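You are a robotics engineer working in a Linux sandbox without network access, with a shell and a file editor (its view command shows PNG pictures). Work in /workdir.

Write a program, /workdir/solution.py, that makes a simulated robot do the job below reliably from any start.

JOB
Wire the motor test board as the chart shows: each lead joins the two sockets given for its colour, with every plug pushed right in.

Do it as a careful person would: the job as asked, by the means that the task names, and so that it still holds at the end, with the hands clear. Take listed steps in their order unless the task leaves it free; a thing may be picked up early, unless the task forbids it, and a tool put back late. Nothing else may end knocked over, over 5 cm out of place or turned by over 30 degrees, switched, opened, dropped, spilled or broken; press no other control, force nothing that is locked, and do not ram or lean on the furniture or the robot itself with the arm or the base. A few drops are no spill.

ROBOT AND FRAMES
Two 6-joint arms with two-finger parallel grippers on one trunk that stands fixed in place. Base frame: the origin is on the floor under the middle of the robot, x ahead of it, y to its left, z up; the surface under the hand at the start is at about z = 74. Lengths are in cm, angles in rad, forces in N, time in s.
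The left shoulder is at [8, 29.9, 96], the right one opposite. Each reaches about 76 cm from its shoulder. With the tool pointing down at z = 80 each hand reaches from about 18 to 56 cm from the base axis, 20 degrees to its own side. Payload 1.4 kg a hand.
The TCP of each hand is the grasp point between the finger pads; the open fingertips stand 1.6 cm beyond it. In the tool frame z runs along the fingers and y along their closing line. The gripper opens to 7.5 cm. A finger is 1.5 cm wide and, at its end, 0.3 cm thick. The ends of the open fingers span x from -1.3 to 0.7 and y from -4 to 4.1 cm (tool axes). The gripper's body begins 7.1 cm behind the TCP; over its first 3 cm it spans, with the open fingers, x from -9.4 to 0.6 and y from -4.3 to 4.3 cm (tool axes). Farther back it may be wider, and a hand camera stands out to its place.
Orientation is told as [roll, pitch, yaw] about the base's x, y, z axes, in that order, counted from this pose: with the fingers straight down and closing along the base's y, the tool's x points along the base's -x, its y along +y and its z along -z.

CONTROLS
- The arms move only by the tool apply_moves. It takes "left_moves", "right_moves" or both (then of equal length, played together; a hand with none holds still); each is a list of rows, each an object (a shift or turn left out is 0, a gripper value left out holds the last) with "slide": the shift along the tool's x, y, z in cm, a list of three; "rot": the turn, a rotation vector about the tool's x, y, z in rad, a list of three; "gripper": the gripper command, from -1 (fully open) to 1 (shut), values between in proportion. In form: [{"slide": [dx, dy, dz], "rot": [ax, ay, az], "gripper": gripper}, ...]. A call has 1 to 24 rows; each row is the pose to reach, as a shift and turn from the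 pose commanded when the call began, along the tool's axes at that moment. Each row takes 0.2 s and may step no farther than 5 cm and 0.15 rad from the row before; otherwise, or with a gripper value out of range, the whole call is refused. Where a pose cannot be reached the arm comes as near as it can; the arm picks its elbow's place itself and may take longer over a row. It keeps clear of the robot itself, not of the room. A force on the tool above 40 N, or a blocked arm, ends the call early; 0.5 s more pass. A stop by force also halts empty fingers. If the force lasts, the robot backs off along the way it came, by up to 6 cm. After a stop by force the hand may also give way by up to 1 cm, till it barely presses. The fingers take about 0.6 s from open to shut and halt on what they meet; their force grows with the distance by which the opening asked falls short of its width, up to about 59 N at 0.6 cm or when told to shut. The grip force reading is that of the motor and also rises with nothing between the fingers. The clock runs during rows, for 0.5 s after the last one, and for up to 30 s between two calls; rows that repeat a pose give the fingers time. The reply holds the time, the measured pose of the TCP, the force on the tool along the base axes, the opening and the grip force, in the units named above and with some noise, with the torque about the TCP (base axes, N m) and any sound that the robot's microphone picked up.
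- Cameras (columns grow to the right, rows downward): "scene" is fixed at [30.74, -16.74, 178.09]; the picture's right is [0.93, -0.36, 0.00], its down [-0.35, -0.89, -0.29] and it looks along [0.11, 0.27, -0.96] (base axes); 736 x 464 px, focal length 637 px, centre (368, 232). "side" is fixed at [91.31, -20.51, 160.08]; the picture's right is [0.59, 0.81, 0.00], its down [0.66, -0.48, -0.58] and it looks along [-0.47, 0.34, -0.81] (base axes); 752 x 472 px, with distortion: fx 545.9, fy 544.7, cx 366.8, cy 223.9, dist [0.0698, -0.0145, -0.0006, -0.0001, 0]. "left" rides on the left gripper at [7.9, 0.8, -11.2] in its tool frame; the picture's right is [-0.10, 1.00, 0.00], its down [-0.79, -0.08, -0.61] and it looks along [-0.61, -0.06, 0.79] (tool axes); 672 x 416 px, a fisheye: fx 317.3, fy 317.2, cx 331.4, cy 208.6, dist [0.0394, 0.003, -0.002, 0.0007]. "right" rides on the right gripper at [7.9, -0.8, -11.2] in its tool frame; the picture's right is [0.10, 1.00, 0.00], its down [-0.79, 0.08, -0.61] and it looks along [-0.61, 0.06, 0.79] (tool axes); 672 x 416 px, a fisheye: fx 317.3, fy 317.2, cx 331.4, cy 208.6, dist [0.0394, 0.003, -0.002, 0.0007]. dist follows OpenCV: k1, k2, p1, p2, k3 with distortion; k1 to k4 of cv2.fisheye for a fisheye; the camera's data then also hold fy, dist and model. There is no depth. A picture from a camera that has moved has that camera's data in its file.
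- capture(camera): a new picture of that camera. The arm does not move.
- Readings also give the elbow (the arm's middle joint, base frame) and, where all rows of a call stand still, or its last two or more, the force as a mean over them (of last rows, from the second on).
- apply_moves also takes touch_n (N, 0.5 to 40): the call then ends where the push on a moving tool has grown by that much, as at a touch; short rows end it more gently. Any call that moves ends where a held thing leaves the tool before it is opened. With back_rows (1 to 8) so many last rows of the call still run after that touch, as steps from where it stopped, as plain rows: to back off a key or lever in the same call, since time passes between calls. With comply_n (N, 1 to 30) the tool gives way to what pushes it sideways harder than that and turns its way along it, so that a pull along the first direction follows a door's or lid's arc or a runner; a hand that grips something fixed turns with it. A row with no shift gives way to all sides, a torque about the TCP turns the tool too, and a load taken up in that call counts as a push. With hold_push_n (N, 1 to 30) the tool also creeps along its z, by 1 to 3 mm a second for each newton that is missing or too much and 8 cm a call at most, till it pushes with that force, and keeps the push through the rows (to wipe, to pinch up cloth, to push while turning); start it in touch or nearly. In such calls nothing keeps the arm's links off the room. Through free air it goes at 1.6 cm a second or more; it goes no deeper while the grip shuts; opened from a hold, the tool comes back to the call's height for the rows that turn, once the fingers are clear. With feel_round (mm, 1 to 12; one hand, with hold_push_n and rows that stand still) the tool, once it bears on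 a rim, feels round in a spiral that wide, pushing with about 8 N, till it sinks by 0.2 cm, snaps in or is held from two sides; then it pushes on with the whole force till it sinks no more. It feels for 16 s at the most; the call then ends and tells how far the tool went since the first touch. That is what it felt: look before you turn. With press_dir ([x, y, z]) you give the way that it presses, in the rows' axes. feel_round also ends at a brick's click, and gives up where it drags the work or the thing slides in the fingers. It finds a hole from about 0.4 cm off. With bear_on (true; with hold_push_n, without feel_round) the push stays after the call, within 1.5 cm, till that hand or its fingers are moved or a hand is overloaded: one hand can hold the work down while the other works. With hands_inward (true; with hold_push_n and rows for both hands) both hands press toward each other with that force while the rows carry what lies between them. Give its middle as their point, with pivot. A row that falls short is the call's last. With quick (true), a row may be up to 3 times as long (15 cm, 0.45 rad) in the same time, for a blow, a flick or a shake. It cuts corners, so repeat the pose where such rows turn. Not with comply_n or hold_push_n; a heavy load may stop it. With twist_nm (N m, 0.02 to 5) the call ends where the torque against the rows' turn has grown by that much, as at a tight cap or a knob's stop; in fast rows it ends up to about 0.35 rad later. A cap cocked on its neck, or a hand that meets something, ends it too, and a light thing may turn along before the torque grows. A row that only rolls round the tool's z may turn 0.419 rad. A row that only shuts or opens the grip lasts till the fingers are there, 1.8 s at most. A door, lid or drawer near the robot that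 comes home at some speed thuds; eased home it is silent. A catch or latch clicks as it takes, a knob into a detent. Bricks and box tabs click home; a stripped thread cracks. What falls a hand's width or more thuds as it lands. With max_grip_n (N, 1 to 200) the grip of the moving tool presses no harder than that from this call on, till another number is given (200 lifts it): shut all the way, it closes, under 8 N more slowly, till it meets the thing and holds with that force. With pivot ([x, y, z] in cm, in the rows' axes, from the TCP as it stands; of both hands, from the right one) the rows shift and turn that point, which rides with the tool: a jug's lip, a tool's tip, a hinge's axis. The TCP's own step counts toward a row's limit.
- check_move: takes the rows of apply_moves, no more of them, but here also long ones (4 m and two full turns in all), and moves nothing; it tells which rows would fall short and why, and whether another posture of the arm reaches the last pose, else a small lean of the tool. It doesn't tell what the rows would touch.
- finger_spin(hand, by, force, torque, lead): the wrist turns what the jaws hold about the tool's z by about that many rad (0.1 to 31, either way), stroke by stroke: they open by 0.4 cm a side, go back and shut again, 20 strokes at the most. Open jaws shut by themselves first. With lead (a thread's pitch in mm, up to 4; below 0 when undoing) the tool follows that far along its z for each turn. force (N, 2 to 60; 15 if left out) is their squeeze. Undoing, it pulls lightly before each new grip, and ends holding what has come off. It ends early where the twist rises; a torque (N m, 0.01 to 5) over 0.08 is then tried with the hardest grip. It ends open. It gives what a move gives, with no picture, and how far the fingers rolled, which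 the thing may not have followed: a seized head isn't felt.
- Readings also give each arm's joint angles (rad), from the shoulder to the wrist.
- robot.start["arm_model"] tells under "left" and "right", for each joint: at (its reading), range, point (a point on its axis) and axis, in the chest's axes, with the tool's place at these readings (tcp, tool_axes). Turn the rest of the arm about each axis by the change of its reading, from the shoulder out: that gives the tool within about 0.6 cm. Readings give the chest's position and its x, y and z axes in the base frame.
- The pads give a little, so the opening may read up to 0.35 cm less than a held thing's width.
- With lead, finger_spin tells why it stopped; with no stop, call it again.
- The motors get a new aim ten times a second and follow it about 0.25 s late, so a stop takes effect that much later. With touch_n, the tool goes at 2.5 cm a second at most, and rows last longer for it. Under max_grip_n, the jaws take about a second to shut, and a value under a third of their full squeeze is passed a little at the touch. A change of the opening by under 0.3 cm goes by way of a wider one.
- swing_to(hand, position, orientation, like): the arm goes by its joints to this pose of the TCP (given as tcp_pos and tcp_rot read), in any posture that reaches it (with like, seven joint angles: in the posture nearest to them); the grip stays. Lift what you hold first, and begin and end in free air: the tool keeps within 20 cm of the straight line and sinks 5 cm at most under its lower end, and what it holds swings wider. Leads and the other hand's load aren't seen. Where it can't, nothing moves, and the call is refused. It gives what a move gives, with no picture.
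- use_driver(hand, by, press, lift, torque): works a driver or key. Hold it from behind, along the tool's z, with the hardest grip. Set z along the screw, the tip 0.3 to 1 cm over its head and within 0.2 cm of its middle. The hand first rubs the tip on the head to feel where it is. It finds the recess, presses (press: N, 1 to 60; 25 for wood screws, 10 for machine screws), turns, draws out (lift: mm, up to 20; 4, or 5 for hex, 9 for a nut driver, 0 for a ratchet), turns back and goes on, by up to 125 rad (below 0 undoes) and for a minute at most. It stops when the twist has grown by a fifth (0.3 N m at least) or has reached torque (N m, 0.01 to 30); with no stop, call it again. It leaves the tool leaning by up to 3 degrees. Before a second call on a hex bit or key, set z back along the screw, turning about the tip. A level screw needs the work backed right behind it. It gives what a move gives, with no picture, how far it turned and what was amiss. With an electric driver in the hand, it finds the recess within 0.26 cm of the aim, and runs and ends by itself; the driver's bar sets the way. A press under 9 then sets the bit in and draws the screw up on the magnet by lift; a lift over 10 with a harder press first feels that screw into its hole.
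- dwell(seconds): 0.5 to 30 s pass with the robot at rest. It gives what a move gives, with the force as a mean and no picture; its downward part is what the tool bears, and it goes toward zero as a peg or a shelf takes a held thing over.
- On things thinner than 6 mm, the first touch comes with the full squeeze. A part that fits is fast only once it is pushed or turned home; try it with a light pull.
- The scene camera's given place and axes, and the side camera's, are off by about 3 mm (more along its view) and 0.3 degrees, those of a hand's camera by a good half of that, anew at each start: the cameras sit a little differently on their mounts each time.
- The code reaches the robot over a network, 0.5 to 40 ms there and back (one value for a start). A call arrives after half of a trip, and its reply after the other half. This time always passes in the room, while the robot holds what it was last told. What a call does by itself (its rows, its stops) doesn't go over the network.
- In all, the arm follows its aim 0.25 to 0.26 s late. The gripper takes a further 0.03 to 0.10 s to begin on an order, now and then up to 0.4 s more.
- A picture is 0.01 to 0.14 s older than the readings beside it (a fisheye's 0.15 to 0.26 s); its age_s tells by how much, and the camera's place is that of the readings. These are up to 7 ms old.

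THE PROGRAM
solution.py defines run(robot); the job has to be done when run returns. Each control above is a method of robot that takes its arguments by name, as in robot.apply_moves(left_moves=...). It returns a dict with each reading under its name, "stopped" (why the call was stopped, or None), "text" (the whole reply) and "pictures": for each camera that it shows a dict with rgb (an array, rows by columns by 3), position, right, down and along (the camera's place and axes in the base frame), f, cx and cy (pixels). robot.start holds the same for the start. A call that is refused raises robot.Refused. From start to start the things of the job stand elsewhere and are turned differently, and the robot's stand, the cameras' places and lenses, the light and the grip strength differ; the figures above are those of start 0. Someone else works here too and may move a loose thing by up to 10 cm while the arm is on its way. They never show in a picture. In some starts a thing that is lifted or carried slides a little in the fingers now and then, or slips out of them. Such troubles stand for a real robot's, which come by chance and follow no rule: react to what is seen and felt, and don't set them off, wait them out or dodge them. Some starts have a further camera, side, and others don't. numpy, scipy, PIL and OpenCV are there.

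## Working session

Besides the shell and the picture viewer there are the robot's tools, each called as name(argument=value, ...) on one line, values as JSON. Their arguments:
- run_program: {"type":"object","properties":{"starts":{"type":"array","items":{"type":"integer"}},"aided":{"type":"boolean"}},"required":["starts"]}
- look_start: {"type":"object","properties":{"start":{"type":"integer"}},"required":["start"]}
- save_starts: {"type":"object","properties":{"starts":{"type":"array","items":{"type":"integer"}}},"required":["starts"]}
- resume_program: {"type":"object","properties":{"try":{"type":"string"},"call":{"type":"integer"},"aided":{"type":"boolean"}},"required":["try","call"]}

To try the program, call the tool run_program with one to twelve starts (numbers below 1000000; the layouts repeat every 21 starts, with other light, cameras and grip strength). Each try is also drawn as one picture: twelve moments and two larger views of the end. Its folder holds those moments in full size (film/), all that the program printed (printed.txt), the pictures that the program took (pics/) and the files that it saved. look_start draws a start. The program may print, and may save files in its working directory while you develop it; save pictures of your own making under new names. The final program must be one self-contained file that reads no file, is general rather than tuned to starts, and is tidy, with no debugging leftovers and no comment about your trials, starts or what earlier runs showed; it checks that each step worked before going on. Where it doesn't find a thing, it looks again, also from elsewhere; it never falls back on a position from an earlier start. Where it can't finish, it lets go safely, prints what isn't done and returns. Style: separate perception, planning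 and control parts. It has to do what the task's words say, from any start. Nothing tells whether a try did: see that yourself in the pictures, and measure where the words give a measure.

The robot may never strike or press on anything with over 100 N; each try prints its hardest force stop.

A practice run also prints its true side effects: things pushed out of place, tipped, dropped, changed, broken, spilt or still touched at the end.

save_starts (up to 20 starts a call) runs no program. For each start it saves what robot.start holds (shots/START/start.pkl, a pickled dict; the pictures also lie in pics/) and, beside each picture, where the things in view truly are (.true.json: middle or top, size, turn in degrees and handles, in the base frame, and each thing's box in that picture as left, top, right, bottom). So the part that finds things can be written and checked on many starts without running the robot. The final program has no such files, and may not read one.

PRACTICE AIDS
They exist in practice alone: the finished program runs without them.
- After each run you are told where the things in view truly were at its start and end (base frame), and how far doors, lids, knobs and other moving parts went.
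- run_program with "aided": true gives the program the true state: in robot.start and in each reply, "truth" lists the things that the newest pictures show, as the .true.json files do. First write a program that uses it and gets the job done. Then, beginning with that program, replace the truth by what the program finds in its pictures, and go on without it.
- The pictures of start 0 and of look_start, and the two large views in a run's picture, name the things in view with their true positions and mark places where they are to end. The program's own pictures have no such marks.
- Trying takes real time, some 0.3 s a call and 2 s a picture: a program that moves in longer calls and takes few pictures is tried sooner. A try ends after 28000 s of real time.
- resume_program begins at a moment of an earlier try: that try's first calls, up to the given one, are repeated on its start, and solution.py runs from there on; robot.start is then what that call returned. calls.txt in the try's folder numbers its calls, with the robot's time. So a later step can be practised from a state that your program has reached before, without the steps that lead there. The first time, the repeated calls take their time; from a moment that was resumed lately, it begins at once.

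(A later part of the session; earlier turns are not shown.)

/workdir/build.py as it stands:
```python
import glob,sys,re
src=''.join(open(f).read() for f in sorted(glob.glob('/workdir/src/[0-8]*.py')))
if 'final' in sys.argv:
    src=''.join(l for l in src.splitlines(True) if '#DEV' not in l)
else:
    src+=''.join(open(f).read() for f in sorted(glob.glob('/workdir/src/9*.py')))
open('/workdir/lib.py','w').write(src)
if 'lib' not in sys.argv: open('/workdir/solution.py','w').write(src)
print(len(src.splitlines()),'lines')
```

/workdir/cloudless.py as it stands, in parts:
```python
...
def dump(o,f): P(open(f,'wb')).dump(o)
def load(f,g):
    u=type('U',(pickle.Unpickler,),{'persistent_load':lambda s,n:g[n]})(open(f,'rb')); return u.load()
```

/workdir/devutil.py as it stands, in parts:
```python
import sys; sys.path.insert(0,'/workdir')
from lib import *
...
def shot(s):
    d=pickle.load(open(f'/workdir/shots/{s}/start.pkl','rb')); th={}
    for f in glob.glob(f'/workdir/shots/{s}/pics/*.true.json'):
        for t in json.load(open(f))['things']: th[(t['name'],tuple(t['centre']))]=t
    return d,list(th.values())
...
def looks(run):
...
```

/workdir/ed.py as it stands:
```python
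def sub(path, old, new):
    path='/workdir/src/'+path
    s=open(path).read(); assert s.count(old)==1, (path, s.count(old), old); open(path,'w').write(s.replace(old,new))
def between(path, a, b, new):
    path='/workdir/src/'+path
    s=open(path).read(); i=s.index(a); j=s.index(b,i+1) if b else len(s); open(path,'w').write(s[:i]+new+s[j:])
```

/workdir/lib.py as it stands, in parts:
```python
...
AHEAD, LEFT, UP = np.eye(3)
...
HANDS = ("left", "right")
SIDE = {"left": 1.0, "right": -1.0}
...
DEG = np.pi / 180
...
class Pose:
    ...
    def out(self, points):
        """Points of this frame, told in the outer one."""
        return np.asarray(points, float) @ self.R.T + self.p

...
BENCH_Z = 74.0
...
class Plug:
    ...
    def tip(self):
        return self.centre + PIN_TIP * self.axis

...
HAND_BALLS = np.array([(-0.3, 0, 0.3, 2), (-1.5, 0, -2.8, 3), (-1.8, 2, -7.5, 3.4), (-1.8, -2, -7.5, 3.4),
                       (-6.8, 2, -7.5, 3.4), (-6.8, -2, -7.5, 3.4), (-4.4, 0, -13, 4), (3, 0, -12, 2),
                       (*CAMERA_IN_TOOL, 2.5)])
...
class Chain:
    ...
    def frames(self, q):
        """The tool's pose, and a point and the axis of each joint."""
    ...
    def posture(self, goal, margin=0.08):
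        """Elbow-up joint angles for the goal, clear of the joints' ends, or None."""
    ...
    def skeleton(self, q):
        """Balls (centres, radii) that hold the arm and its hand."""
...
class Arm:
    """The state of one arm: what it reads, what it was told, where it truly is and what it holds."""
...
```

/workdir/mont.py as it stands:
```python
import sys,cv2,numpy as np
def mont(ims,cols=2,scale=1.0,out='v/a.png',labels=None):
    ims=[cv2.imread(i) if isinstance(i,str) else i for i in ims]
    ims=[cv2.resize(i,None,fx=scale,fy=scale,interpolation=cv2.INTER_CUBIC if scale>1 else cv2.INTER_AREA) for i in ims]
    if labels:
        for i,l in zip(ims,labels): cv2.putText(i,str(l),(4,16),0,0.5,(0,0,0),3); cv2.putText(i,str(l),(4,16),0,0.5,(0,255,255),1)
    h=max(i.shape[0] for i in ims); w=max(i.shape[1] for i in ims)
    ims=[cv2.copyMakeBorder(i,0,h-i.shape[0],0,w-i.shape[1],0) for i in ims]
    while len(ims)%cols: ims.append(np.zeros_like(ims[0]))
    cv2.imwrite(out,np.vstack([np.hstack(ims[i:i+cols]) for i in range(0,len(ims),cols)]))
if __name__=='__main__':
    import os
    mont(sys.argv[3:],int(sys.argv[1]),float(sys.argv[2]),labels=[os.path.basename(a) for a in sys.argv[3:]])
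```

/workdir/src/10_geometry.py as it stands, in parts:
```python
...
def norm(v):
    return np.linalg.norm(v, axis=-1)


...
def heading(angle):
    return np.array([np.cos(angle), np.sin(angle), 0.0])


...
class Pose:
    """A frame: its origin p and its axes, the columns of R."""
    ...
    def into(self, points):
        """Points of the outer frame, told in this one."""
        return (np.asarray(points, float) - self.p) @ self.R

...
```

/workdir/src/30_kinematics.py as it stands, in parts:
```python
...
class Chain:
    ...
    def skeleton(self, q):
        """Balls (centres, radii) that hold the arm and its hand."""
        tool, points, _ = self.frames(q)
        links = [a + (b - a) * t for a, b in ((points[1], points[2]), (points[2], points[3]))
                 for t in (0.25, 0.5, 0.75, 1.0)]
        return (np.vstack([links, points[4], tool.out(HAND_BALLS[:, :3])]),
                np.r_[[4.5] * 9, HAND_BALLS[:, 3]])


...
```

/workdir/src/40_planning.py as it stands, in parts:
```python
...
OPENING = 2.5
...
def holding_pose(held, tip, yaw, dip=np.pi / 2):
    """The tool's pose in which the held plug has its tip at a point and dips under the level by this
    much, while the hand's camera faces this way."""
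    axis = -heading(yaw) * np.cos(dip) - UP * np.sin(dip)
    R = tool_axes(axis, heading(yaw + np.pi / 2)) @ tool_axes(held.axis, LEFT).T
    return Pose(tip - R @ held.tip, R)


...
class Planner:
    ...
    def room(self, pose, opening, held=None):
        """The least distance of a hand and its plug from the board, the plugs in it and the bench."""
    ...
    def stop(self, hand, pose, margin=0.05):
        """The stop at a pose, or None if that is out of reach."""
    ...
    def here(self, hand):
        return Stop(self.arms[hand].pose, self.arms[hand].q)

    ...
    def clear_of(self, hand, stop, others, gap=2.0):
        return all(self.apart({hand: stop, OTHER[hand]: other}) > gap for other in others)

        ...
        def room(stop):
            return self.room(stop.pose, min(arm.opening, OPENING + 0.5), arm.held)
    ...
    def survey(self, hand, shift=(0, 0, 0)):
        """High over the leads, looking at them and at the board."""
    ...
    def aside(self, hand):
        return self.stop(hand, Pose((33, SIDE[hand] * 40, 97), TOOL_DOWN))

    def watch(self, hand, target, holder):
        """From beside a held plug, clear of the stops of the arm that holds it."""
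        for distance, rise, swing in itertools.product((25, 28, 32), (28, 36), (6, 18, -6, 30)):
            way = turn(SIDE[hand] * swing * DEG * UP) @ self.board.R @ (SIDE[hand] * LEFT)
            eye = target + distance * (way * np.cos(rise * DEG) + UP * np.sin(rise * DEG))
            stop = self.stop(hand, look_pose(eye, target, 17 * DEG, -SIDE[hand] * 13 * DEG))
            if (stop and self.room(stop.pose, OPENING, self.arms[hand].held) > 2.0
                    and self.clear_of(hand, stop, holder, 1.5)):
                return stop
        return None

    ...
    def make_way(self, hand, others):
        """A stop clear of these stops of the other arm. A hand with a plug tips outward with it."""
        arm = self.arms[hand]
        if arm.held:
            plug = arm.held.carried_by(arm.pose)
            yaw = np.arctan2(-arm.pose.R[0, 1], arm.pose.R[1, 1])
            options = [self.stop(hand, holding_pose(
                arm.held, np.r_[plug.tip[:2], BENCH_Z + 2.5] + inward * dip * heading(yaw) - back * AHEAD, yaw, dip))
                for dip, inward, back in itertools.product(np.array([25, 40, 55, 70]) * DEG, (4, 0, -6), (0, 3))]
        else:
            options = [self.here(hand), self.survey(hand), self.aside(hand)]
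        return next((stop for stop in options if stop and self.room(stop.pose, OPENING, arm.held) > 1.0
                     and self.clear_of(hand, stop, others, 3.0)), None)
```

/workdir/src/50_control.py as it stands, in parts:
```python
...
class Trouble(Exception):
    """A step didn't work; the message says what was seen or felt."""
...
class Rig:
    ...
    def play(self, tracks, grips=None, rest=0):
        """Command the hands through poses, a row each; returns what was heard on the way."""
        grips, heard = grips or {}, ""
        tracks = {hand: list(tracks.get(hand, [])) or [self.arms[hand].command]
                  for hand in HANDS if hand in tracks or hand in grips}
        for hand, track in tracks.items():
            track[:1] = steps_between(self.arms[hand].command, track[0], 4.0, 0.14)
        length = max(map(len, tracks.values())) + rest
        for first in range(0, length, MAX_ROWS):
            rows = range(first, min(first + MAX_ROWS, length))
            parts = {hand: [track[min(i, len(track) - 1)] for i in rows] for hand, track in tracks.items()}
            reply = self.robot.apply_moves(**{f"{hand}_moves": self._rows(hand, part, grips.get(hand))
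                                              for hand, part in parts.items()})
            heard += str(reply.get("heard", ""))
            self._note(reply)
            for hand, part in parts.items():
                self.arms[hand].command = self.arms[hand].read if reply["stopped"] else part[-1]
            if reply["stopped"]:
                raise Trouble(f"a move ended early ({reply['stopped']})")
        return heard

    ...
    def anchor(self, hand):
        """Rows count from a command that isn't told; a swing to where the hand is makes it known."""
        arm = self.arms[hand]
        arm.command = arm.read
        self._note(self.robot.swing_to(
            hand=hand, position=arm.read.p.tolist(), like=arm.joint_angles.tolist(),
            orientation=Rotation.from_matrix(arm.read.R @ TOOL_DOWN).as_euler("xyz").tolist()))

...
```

run_program(starts=[0], aided=true)

```text
start 0: the program ran to its end; ended at 5 s after 402 calls; force stops 0; side effects: none; picture: runs/015_start0/film.png
truly, at the start (base frame, cm): blue test lead middle [30.0, 13.4, 74.3]; blue plug middle [31.4, 32.3, 74.6], turned -92.0 degrees; blue plug middle [28.5, -5.6, 74.6], turned -152.0 degrees; red test lead middle [33.9, 7.3, 74.3]; red plug middle [33.6, 26.2, 74.6], turned -66.0 degrees; red plug middle [32.8, -11.7, 74.6], turned -111.0 degrees; black test lead middle [37.7, 16.9, 74.3]; black plug middle [35.5, 35.8, 74.6], turned -68.0 degrees; black plug middle [39.0, -2.0, 74.6], turned -84.0 degrees; yellow test lead middle [40.7, 6.6, 74.3]; yellow plug middle [41.3, 25.6, 74.6], turned -89.0 degrees; yellow plug middle [39.7, -12.4, 74.6], turned -101.0 degrees; green test lead middle [45.6, 3.8, 74.3]; green plug middle [45.5, 22.8,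 74.6], turned -62.0 degrees; green plug middle [45.4, -15.2, 74.6], turned -92.0 degrees; brown mailer left front ear middle [32.3, -35.9, 74.1], turned to -0.0 degrees (shut 90.0, open 0.0)
truly, at the end (base frame, cm): blue test lead middle [30.0, 13.4, 74.3]; blue plug middle [31.4, 32.3, 74.6], turned -92.0 degrees; blue plug middle [28.5, -5.6, 74.6], turned -152.0 degrees; red test lead middle [33.9, 7.3, 74.3]; red plug middle [33.6, 26.2, 74.6], turned -66.0 degrees; red plug middle [32.8, -11.7, 74.6], turned -111.0 degrees; black test lead middle [37.7, 16.9, 74.3]; black plug middle [35.5, 35.8, 74.6], turned -68.0 degrees; black plug middle [39.0, -2.0, 74.6], turned -84.0 degrees; yellow test lead middle [40.7, 6.6, 74.3]; yellow plug middle [41.3, 25.6, 74.6], turned -89.0 degrees; yellow plug middle [39.7, -12.4, 74.6], turned -101.0 degrees; green test lead middle [45.6, 3.8, 74.3]; green plug middle [45.5, 22.8, 74.6], turned -62.0 degrees; green plug middle [45.4, -15.2, 74.6], turned -92.0 degrees; brown mailer left front ear middle [32.3, -35.9, 74.1], turned to -0.0 degrees (shut 90.0, open 0.0)
truly, parts that move: brown mailer left front ear turns from 90 (shut) to 0 (open) degrees: -0 at the start, -0 to -0 on the way, -0 at the end
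0.5226140022277832 every row is in reach ['stopped', 'text', 'every row is in reach', 'truth', 'pictures']
0.8978590965270996 every row is in reach ['stopped', 'text', 'every row is in reach', 'truth', 'pictures']
1.348555088043213 left hand would fall short: row 22 (row 22: the arm would meet the other arm; short by 0.4 cm and 0.0 rad; another posture of the arm reaches the last pose) ['stopped', 'text', 'left hand would fall short', 'truth', 'pictures']
400
```

```bash
cd /workdir; cat > /tmp/fitballs.py <<'E'
import sys; sys.path.insert(0,'/workdir')
from devutil import *
import re,collections
O=pickle.load(open('runs/015_start0/probed.pkl','rb')); d,_=shot(0); arms={h:Arm(h,d) for h in HANDS}
print(collections.Counter(re.sub(r'[\d.]+','#',o[2])[:110] for o in O).most_common(8))
DATA=[]
for tag,tr,text in O:
    m=re.findall(r'row (\d+): ([^;]*);',text); first=min([(int(a),b) for a,b in m]) if m else (25,'none')
    if first[0]<3: continue
    def qs(i):
        q={h:arms[h].chain.posture(Pose(*tr[h][i-1]),0) for h in HANDS}
        return q if all(v is not None for v in q.values()) else None
    ok=qs(first[0]-1); bad=qs(first[0]) if 'other arm' in first[1] else None
    if ok: DATA.append((tag,0,ok))
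    if bad: DATA.append((tag,1,bad))
pickle.dump(DATA,open('v/balls.pkl','wb'))
R=collections.defaultdict(list)
for tag,bad,q in DATA:
    (a,ra),(b,rb)=(arms[h].chain.skeleton(q[h]) for h in HANDS); G=norm(a[:,None]-b)-ra[:,None]-rb; ij=tuple(sorted(map(int,np.unravel_index(G.argmin(),G.shape))))
    if bad: R[ij].append(G.min())
for k,v in sorted(R.items()): print(k,len(v),np.percentile(v,[0,50,100]).round(1))
print(np.percentile([G for v in R.values() for G in v],[0,10,50,90,100]))
ch=arms['left'].chain; tool,pts,ax=ch.frames(ch.rest); print(tool.into(pts))
E
python3 /tmp/fitballs.py
```

```text
[('every row is in reach', 170), ('left hand would fall short: row # (row #: the arm would meet the other arm; short by # cm and # rad; another p', 77), ('right hand would fall short: row # (row #: joint # at its end (# is at the shoulder); short by # cm and # rad;', 25), ('left hand would fall short: row #, # (row #: joint # at its end (# is at the shoulder); short by # cm and # ra', 23), ('left hand would fall short: row # (row #: joint # at its end (# is at the shoulder); short by # cm and # rad; ', 13), ('right hand would fall short: row # (row #: the arm would meet the other arm; short by # cm and # rad; another ', 11), ('right hand would fall short: row #, # (row #: joint # at its end (# is at the shoulder); short by # cm and # r', 9), ("right hand would fall short: row # (row #: the arm can't take that pose from this posture; short by # cm and #", 8)]
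(7, 8) 12 [-1.2  0.6  1.9]
(8, 8) 17 [-0.4  0.7  1.8]
(8, 13) 6 [-0.5 -0.3  1. ]
(8, 14) 1 [1.3 1.3 1.3]
(8, 15) 1 [1.6 1.6 1.6]
(9, 13) 1 [0.3 0.3 0.3]
(10, 13) 14 [-2.1 -0.9  0.5]
(10, 14) 9 [-2.3 -1.5 -0.5]
(13, 14) 17 [-5.6 -3.3 -1.3]
(14, 14) 4 [-2.2 -1.   0.2]
[-5.641 -3.337 -0.521  1.091  1.945]
[[ 29.915   1.209   3.701]
 [ 27.911   1.13   -0.387]
 [ 20.749   0.816 -25.79 ]
 [ -4.4    -0.024 -24.026]
 [ -8.344  -0.127 -16.623]
 [ -4.401   0.008 -13.096]]
```

```bash
cd /workdir; cat > /tmp/fitballs2.py <<'E'
import sys; sys.path.insert(0,'/workdir')
from devutil import *
import re,collections
DATA=pickle.load(open('v/balls.pkl','rb')); d,_=shot(0); arms={h:Arm(h,d) for h in HANDS}
O=pickle.load(open('runs/015_start0/probed.pkl','rb'))
print(collections.Counter(x for o in O for x in re.findall(r'joint \d+ at its end',o[2])))
print([o[2] for o in O if "can't take" in o[2]][:3])
def sk(h,q):
    tool,p,_=arms[h].chain.frames(q)
    links=[a+(b-a)*t for a,b in ((p[1],p[2]),(p[2],p[3])) for t in (.25,.5,.75,1)]
    return np.vstack([links,p[4],p[5],tool.out(HAND_BALLS[:,:3])])
Dm=np.array([norm(sk('left',q['left'])[:,None]-sk('right',q['right'])) for _,_,q in DATA]); bad=np.array([b for _,b,_ in DATA])>0
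r0=np.r_[[4.5]*9,3,HAND_BALLS[:,3]]
def gap(r): return (Dm-r[:,None]-r).min((1,2))
f=lambda r:np.r_[5*np.maximum(gap(r)[bad]+.3,0),np.minimum(gap(r)[~bad],0),.5*(r-r0)]
r=least_squares(f,r0).x; print(r0,'\n',r)
for rr in (r0,r,np.r_[[4.5]*7,5.3,5.6,3.5,2,2.7,3,3,3,3,4,2,2.5]):
    g=gap(rr); print(np.percentile(g[bad],[0,10,50,90,100]),np.percentile(g[~bad],[0,10,50,90,100]))
for tag in ('survey','pick','carry'):
    m=np.array([t==tag for t,_,_ in DATA]); print(tag,m.sum(),(m&bad).sum())
E
python3 /tmp/fitballs2.py
```

```text
Counter({'joint 4 at its end': 111, 'joint 6 at its end': 1})
["left hand would fall short: row 20 (row 20: the arm would meet the other arm; short by 0.5 cm and 0.0 rad; another posture of the arm reaches the last pose)\nright hand would fall short: row 21, 22, 23, 24 (row 21: the arm can't take that pose from this posture; short by 0.6 cm and 0.0 rad; no clear posture reaches the last pose from here; it does with the tool turned by [0.07, -0.192, -0.175] rad about the base axes)", "left hand would fall short: row 22, 23, 24 (row 22: the arm can't take that pose from this posture; short by 0.4 cm and 0.0 rad; no clear posture reaches the last pose from here; it does with the tool turned by [0.14, -0.192, 0.105] rad about the base axes)", "right hand would fall short: row 22, 23, 24 (row 22: the arm can't take that pose from this posture; short by 0.4 cm and 0.0 rad; no clear posture reaches the last pose from here; it does with the tool turned by [0.017, -0.192, -0.175] rad about the base axes)"]
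[4.5 4.5 4.5 4.5 4.5 4.5 4.5 4.5 4.5 3.  2.  3.  3.4 3.4 3.4 3.4 4.  2.  2.5] 
 [4.5   4.5   4.5   4.5   4.5   4.5   4.5   4.893 4.837 3.    3.077 0.532 3.754 2.797 2.253 0.039 3.979 2.    2.5  ]
[-5.641 -3.337 -0.521  1.091  1.945] [-8.017 -5.937 -4.308  1.287  2.85 ]
[-1.982 -1.656 -0.242  0.507  1.783] [-8.69  -6.045 -2.455  1.181  2.791]
[-4.841 -2.701 -1.408  0.178  1.208] [-10.217  -7.479  -3.987   0.013   2.029]
survey 24 5
pick 103 27
carry 205 50
```

```bash
cd /workdir; python3 - <<'E'
from ed import *
sub('30_kinematics.py','np.r_[[4.5] * 9, HAND_BALLS[:, 3]]','np.r_[[4.5] * 7, 5.4, 5.7, HAND_BALLS[:, 3]]')
sub('50_control.py','''            for hand, part in parts.items():
                self.arms[hand].command = self.arms[hand].read if reply["stopped"] else part[-1]
            if reply["stopped"]:
                raise Trouble(f"a move ended early ({reply['stopped']})")
''','''            if reply["stopped"] or "out of reach" in reply["text"]:
                for hand in parts:
                    self.anchor(hand)
                raise Trouble(f"a move ended early ({reply['stopped'] or 'a pose was out of reach'})")
            for hand, part in parts.items():
                self.arms[hand].command = part[-1]
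''')
sub('40_planning.py','''            options = [self.stop(hand, holding_pose(
                arm.held, np.r_[plug.tip[:2], BENCH_Z + 2.5] + inward * dip * heading(yaw) - back * AHEAD, yaw, dip))
                for dip, inward, back in itertools.product(np.array([25, 40, 55, 70]) * DEG, (4, 0, -6), (0, 3))]
        else:
            options = [self.here(hand), self.survey(hand), self.aside(hand)]
        return next((stop for stop in options if stop and self.room(stop.pose, OPENING, arm.held) > 1.0
                     and self.clear_of(hand, stop, others, 3.0)), None)''','''            options = (self.stop(hand, holding_pose(
                arm.held, np.r_[plug.tip[:2], BENCH_Z + 2.5] + inward * dip * heading(yaw) - back * AHEAD, yaw, dip))
                for inward, dip, back in itertools.product((2.5, -6), np.array([35, 50, 65]) * DEG, (0, 3)))
        else:
            options = (self.survey(hand, (0, SIDE[hand] * out, 0)) for out in (0, 8, 16, 24))
        if self.clear_of(hand, self.here(hand), others, 5.0 if arm.held and plug.axis[2] > -0.3 else 2.0):
            return self.here(hand)
        return next((stop for stop in options if stop and self.room(stop.pose, OPENING, arm.held) > 1.0
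                     and self.clear_of(hand, stop, others, 3.0)), None)''')
sub('40_planning.py','self.clear_of(hand, stop, holder, 1.5)','self.clear_of(hand, stop, holder, 2.0)')
sub('40_planning.py','for distance, rise, swing in itertools.product((25, 28, 32), (28, 36), (6, 18, -6, 30)):','for distance, rise, swing in itertools.product((24, 27, 30, 33), (28, 20, 36), (0, 10, -10, 20, 30)):')
E
python3 build.py; python3 /tmp/t11.py; sed -i 's/^for rr in (r0,r,.*/for rr in (r0,np.r_[[4.5]*7,5.4,5.7,0,HAND_BALLS[:,3]]):/' /tmp/fitballs2.py; python3 /tmp/fitballs2.py | tail -5
```

```text
1443 lines
0 (54.5, 11.5) 449 3s []
1 (49.5, 1.5) 437 2s []
2 (54.5, 1.5) 433 2s []
3 (54.5, -3.5) 446 3s ['green right [30.  0.  8.]', 'red left [ 30. -20.  -8.]']
4 (49.5, 6.5) 437 3s ['green left [26.  0. -8.]']
5 (54.5, 1.5) 428 3s []
6 (49.5, -3.5) 437 2s []
7 (49.5, 6.5) 438 3s []
8 (44.5, 6.5) 461 2s []
9 (49.5, 1.5) 435 2s ['green left [ 30. -10.   0.]', 'green right [30. 10.  0.]']
10 (54.5, 11.5) 457 3s ['green right [30. 10.  8.]']
11 (44.5, 11.5) 428 2s ['green left [ 30. -10.   0.]']
12 (44.5, 11.5) 429 3s []
13 (44.5, -3.5) 429 3s []
14 (54.5, -3.5) 447 3s []
15 (54.5, -8.5) 452 3s ['yellow left [ 26. -10.  -8.]', 'yellow right [30. 10. -8.]', 'black left [ 26. -10.  -8.]']
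16 (49.5, 11.5) 439 3s []
17 (54.5, 1.5) 434 2s []
18 (49.5, 6.5) 434 2s []
19 (49.5, 1.5) 436 2s []
20 (44.5, 11.5) 431 3s ['green right [30. 20.  8.]']
[-5.641 -3.337 -0.521  1.091  1.945] [-8.017 -5.937 -4.308  1.287  2.85 ]
[-5.641 -3.348 -1.71  -0.478  0.508] [-10.417  -7.757  -4.711  -0.398   1.459]
survey 24 5
pick 103 27
carry 205 50
```

run_program(starts=[0], aided=true)

```text
start 0: the program ran to its end; ended at 224 s after 168 calls; force stops 0; side effects: none; picture: runs/016_start0/film.png
truly, at the start (base frame, cm): blue test lead middle [30.0, 13.4, 74.3]; blue plug middle [31.4, 32.3, 74.6], turned -92.0 degrees; blue plug middle [28.5, -5.6, 74.6], turned -152.0 degrees; red test lead middle [33.9, 7.3, 74.3]; red plug middle [33.6, 26.2, 74.6], turned -66.0 degrees; red plug middle [32.8, -11.7, 74.6], turned -111.0 degrees; black test lead middle [37.7, 16.9, 74.3]; black plug middle [35.5, 35.8, 74.6], turned -68.0 degrees; black plug middle [39.0, -2.0, 74.6], turned -84.0 degrees; yellow test lead middle [40.7, 6.6, 74.3]; yellow plug middle [41.3, 25.6, 74.6], turned -89.0 degrees; yellow plug middle [39.7, -12.4, 74.6], turned -101.0 degrees; green test lead middle [45.6, 3.8, 74.3]; green plug middle [45.5, 22.8, 74.6], turned -62.0 degrees; green plug middle [45.4, -15.2, 74.6], turned -92.0 degrees; brown mailer left front ear middle [32.3, -35.9, 74.1], turned to -0.0 degrees (shut 90.0, open 0.0)
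truly, at the end (base frame, cm): blue test lead middle [30.0, 13.4, 74.3]; blue plug middle [31.4, 32.3, 74.6], turned -92.0 degrees; blue plug middle [28.5, -5.6, 74.6], turned -152.0 degrees; red test lead middle [33.9, 7.3, 74.3]; red plug middle [33.6, 26.2, 74.6], turned -66.0 degrees; red plug middle [32.8, -11.7, 74.6], turned -111.0 degrees; black test lead middle [37.7, 16.9, 74.3]; black plug middle [35.5, 35.8, 74.6], turned -68.0 degrees; black plug middle [39.0, -2.0, 74.6], turned -84.0 degrees; yellow test lead middle [54.7, 21.1, 89.2]; yellow plug middle [54.5, 28.6, 79.4], turned 180.0 degrees; yellow plug middle [54.5, 13.6, 79.1], turned 0.0 degrees; green test lead middle [58.3, 1.7, 88.0]; green plug middle [54.5, 9.4, 79.4], turned 180.0 degrees; green plug middle [54.5, -5.6, 79.5], turned -1.0 degrees; brown mailer left inner wall middle [41.3, -28.1, 74.1], turned to 0.0 degrees (shut 90.0, open 0.0)
truly, parts that move: brown mailer left front ear turns from 90 (shut) to 0 (open) degrees: -0 at the start, -0 to -0 on the way, -0 at the end; brown mailer left inner wall turns from 90 (shut) to 0 (open) degrees: 0 at the start, 0 to 0 on the way, 0 at the end; toggle switch turns from -18 (shut) to 18 (open) degrees: -18 at the start, -18 to -18 on the way, -18 at the end
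[127 t164 r311] push force=6 depth=0.92 heard= tip=[-0.21 -0.11 -0.91]
[128 t165 r313] push force=8 depth=1.19 heard= tip=[-0.32 -0.1  -1.17]
[129 t167 r316] push force=10 depth=1.51 heard= tip=[-0.48 -0.1  -1.49]
[130 t168 r318] push force=12 depth=1.9 heard= tip=[-0.7  -0.01 -1.88]
[131 t170 r320] push force=14 depth=2.2 heard= tip=[-0.81 -0.08 -2.16]
[135 t176 r333] tip 1 est=None truth=([54.5, 28.6, 79.4], 1)
[139 t184 r349] inhand right s=0.5 parts=[0.55 0.5 ] dtip=[-0.06 -0.08  0.  ] tip=[ 2.68 -0.08  2.89] pitch=28.15 tilt=1.91 truth=(array([ 0.38, -0.17,  0.05]), 2)
[146 t191 r359] tip 4 est=[ 0.02 -0.05  0.6 ] truth=([54.5, 13.6, 81.3], 0)
[151 t196 r365] tip 4 est=[ 0.1  -0.03  0.19] truth=([54.6, 13.6, 80.9], 0)
[152 t197 r367] push force=2 depth=0.25 heard= tip=[-0.1  -0.11 -0.25]
[153 t198 r369] push force=4 depth=0.66 heard= tip=[-0.19  0.05 -0.65]
[154 t200 r371] push force=6 depth=1.29 heard= tip=[-0.34  0.18 -1.29]
[155 t202 r373] push force=8 depth=1.65 heard= tip=[-0.4   0.2  -1.64]
[156 t203 r375] push force=10 depth=2.19 heard=snap tip=[-0.57  0.15 -2.17]
[157 t204 r378] push force=12 depth=2.43 heard=snap tip=[-0.6   0.15 -2.41]
[161 t210 r384] tip 4 est=None truth=([54.5, 13.6, 79.1], 1)
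[161 t210 r384] checkpoint
[164 t214 r390] found red [ 33.3 -11.4  74.7]h-96 s0.87 e[ 0.4 -0.1  0.1] | [34.  25.6 74.7]h92 s0.86 e[ 0.4 -0.2  0.1] | [37.6 40.2 74.6]h2 s0.49 e[ 4.4 14.   0. ]
[164 t214 r390] found blue [31.8 31.7 74.6]h85 s0.83 e[ 0.5 -0.2  0. ] | [29.  -5.3 74.6]h-95 s0.74 e[ 0.4 -0.1  0. ] | [31.7 30.7 75.3]h87 s0.43 e[ 0.3 -1.2  0.7]
[164 t214 r390] found black [39.4 -1.7 74.6]h-85 s0.63 e[ 0.4 -0.1  0. ] | [36.  35.1 74.6]h101 s0.59 e[ 0.4 -0.3  0. ] | [39.3 -1.4 74.9]h-87 s0.54 e[0.3 0.2 0.4] | [ 35.3 -29.3  74.7]h87 s0.41 e[ -3.7 -26.9   0.1] | [ 41.9 -24.1  74.6]h8 s0.36 e[  3.3 -22.    0. ]
[166 t220 r394] close black [29.2 39.1 74.7]h-177 s0.53 e[-6.7  3.2  0.1] | [36.5 33.2 74.7]h-67 s0.31 e[ 1.2 -3.   0.1]
[168 t224 r398] look left NOFIX
[168 t224 r398] close black 
Traceback (most recent call last):
  File "solution.py", line 1441, in run
    else: _run(spy)
          ~~~~^^^^^
  File "solution.py", line 1382, in run
    Job(robot).do()
    ~~~~~~~~~~~~~^^
  File "solution.py", line 1370, in do
    self.pick(hand, plug)
    ~~~~~~~~~^^^^^^^^^^^^
  File "solution.py", line 1279, in pick
    raise Trouble(f"the {plug.colour} plug isn't where it was")
<run_path>.Trouble: the black plug isn't where it was
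[168 t224 r398] end
```

```bash
cd /workdir; cat runs/016_start0/printed.txt | grep -v found | cut -c1-200 | head -80; cat > lk.py <<'E'
import sys; from devutil import *
L,K=looks(sys.argv[1]); ns=[int(a) for a in sys.argv[2].split(',')] if sys.argv[2]!='-' else list(K)[-6:]
ks=[K[min(K,key=lambda k:abs(k-n))] for n in ns]
mont([k['file'] for k in ks],int(sys.argv[3]),float(sys.argv[4]),labels=[f"{k['n']} {k['hand']}" for k in ks])
E
python3 lk.py 016 135,161,163,164,166,168 3 .9
```

```text
[0 t0 r2] board board=[54.89 11.31 78.  ] support=[34, 34]
[2 t3 r4] checkpoint
[4 t6 r8] look left n=25 d=[ 0.51 -0.05 -0.11] a=[ 0.12 -1.87 -2.16]
[5 t6 r11] look right n=24 d=[ 0.62 -0.51 -0.23] a=[-0.57  0.92 -2.15]
[7 t13 r21] close green [45.8 22.2 74.6]h90 s0.87 e[ 0.3 -0.2  0. ] | [48.  33.8 74.7]h-5 s0.28 e[ 2.9 11.   0.1]
[10 t17 r23] grasp angles=[30.  0.  0.] error=[ 0.08 -0.02 -0.16  0.   -0.   -0.01]
[12 t19 r27] held opening=1.11 centre=[0.14 0.   1.19] axis=[ 0.86 -0.    0.5 ]
[15 t24 r39] look right NOFIX
[15 t24 r40] close green [ 45.5 -15.2  74.6]h-89 s0.87 e[ 0.1 -0.1  0. ] | [ 45.9 -26.9  74.8]h9 s0.27 e[  0.9 -11.4   0.2]
[19 t28 r47] grasp angles=[30.  0.  0.] error=[-0.11  0.03  0.17 -0.    0.    0.  ]
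[21 t30 r51] held opening=1.12 centre=[-0.02 -0.    1.43] axis=[0.86 0.   0.5 ]
[22 t30 r53] look right NOFIX
[25 t35 r71] inhand left s=0.39 parts=[0.56 0.39] dtip=[ 0.18 -0.05  0.1 ] tip=[ 3.   -0.05  2.86] pitch=30.29 tilt=1.2 truth=(array([ 0.45, -0.21, -0.08]), 2)
[34 t44 r90] tip 5 est=[0.08 0.03 0.78] truth=([54.5, 9.5, 81.5], 1)
[36 t46 r96] tip 5 est=[0.06 0.01 0.15] truth=([54.6, 9.6, 81.0], 1)
[37 t48 r99] push force=2 depth=0.16 heard= tip=[-0.2   0.25 -0.16]
[38 t49 r102] push force=4 depth=0.31 heard= tip=[-0.3   0.25 -0.31]
[39 t50 r105] push force=6 depth=0.4 heard= tip=[-0.32  0.26 -0.4 ]
[46 t57 r121] tip 5 est=[0.26 0.06 0.65] truth=([54.7, 9.5, 81.4], 1)
[47 t58 r123] tip 5 est=[ 0.22 -0.04  0.19] truth=([54.7, 9.5, 81.0], 1)
[48 t60 r126] push force=2 depth=0.23 heard= tip=[-0.03  0.13 -0.23]
[49 t61 r129] push force=4 depth=0.38 heard= tip=[-0.1   0.05 -0.39]
[50 t62 r130] push force=6 depth=0.51 heard= tip=[-0.2  -0.09 -0.51]
[51 t64 r132] push force=8 depth=0.92 heard= tip=[-0.27 -0.09 -0.93]
[52 t65 r135] push force=10 depth=1.28 heard= tip=[-0.39 -0.1  -1.29]
[53 t67 r137] push force=12 depth=1.58 heard= tip=[-0.45 -0.07 -1.59]
[54 t68 r140] push force=14 depth=2.05 heard= tip=[-0.64  0.01 -2.06]
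[58 t74 r151] tip 5 est=None truth=([54.5, 9.4, 79.4], 1)
[61 t82 r164] look left n=8 d=[ 0.09 -0.12 -0.2 ] a=[ 0.73 -0.1   0.22]
[62 t82 r166] look right n=27 d=[ 0.48 -0.03 -0.2 ] a=[-0.15  0.17  0.94]
[62 t82 r166] inhand right s=0.53 parts=[0.6  0.53] dtip=[-0.16 -0.09 -0.23] tip=[ 2.5  -0.09  2.77] pitch=28.67 tilt=2.13 truth=(array([ 0.38, -0.17, -0.04]), 4)
[68 t87 r179] tip 8 est=[0.09 0.03 0.74] truth=([54.7, -5.6, 81.4], 2)
[69 t88 r180] tip 8 est=[-0.04 -0.01  0.18] truth=([54.6, -5.7, 80.9], 2)
[70 t90 r182] push force=2 depth=0.18 heard= tip=[-0.23 -0.08 -0.18]
[71 t91 r185] push force=4 depth=0.42 heard= tip=[-0.32  0.12 -0.42]
[72 t93 r187] push force=6 depth=0.64 heard= tip=[-0.43  0.31 -0.64]
[73 t94 r188] push force=8 depth=1.0 heard= tip=[-0.56  0.31 -0.99]
[74 t96 r190] push force=10 depth=1.4 heard= tip=[-0.67  0.31 -1.39]
[75 t97 r192] push force=12 depth=1.68 heard= tip=[-0.69  0.32 -1.67]
[76 t98 r194] push force=14 depth=2.04 heard= tip=[-0.85  0.24 -2.03]
[80 t104 r202] tip 8 est=None truth=([54.5, -5.6, 79.5], 1)
[80 t104 r202] checkpoint
[85 t116 r214] close yellow [41.6 25.  74.6]h88 s0.85 e[ 0.3 -0.2  0. ] | [44.5 36.7 74.8]h-6 s0.28 e[ 3.6 11.1  0.2]
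[88 t119 r216] grasp angles=[30.  0.  0.] error=[-0.04  0.01 -0.01  0.    0.   -0.  ]
[90 t122 r219] held opening=1.12 centre=[0.05 0.   1.24] axis=[ 0.87 -0.    0.5 ]
[93 t126 r227] look right n=9 d=[ 0.33 -0.07 -0.01] a=[-0.3  -0.48 -0.26]
[93 t126 r228] close yellow [ 40.1 -12.3  74.7]h-92 s0.90 e[ 0.4 -0.2  0.1] | [ 38.7 -24.2  74.8]h-178 s0.27 e[ -1.4 -11.7   0.2]
[96 t129 r231] grasp angles=[30.  0.  0.] error=[-0.03 -0.01  0.09  0.    0.   -0.  ]
[98 t132 r233] held opening=1.09 centre=[0.05 0.   1.34] axis=[0.87 0.   0.5 ]
[102 t136 r250] look right n=14 d=[ 0.13 -0.46 -0.23] a=[-0.48 -0.3  -0.13]
[102 t136 r250] inhand left s=0.53 parts=[0.53 0.57] dtip=[ 0.21 -0.05 -0.03] tip=[ 2.95 -0.05  2.77] pitch=29.01 tilt=1.1 truth=(array([ 0.39, -0.17, -0.03]), 1)
[107 t141 r264] tip 1 est=[0.04 0.11 0.69] truth=([54.5, 28.7, 81.4], 1)
[108 t142 r266] tip 1 est=[ 0.01 -0.03  0.04] truth=([54.5, 28.7, 80.8], 0)
[109 t144 r268] push force=2 depth=0.18 heard= tip=[-0.16 -0.08 -0.18]
[110 t145 r273] push force=4 depth=0.3 heard= tip=[-0.23 -0.05 -0.3 ]
[111 t147 r276] push force=6 depth=0.36 heard= tip=[-0.26 -0.06 -0.35]
[122 t157 r300] tip 1 est=[ 0.21 -0.01  0.68] truth=([54.7, 28.6, 81.4], 0)
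[124 t159 r304] tip 1 est=[ 0.22 -0.05  0.08] truth=([54.8, 28.6, 80.9], 0)
[125 t160 r306] push force=2 depth=0.36 heard= tip=[-0.11 -0.15 -0.36]
[126 t162 r309] push force=4 depth=0.67 heard= tip=[-0.17 -0.13 -0.66]
[127 t164 r311] push force=6 depth=0.92 heard= tip=[-0.21 -0.11 -0.91]
[128 t165 r313] push force=8 depth=1.19 heard= tip=[-0.32 -0.1  -1.17]
[129 t167 r316] push force=10 depth=1.51 heard= tip=[-0.48 -0.1  -1.49]
[130 t168 r318] push force=12 depth=1.9 heard= tip=[-0.7  -0.01 -1.88]
[131 t170 r320] push force=14 depth=2.2 heard= tip=[-0.81 -0.08 -2.16]
[135 t176 r333] tip 1 est=None truth=([54.5, 28.6, 79.4], 1)
[139 t184 r349] inhand right s=0.5 parts=[0.55 0.5 ] dtip=[-0.06 -0.08  0.  ] tip=[ 2.68 -0.08  2.89] pitch=28.15 tilt=1.91 truth=(array([ 0.38, -0.17,  0.05]), 2)
[146 t191 r359] tip 4 est=[ 0.02 -0.05  0.6 ] truth=([54.5, 13.6, 81.3], 0)
[151 t196 r365] tip 4 est=[ 0.1  -0.03  0.19] truth=([54.6, 13.6, 80.9], 0)
[152 t197 r367] push force=2 depth=0.25 heard= tip=[-0.1  -0.11 -0.25]
[153 t198 r369] push force=4 depth=0.66 heard= tip=[-0.19  0.05 -0.65]
[154 t200 r371] push force=6 depth=1.29 heard= tip=[-0.34  0.18 -1.29]
[155 t202 r373] push force=8 depth=1.65 heard= tip=[-0.4   0.2  -1.64]
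[156 t203 r375] push force=10 depth=2.19 heard=snap tip=[-0.57  0.15 -2.17]
[157 t204 r378] push force=12 depth=2.43 heard=snap tip=[-0.6   0.15 -2.41]
[161 t210 r384] tip 4 est=None truth=([54.5, 13.6, 79.1], 1)
[161 t210 r384] checkpoint
[166 t220 r394] close black [29.2 39.1 74.7]h-177 s0.53 e[-6.7  3.2  0.1] | [36.5 33.2 74.7]h-67 s0.31 e[ 1.2 -3.   0.1]
[168 t224 r398] look left NOFIX
[168 t224 r398] close black 
```

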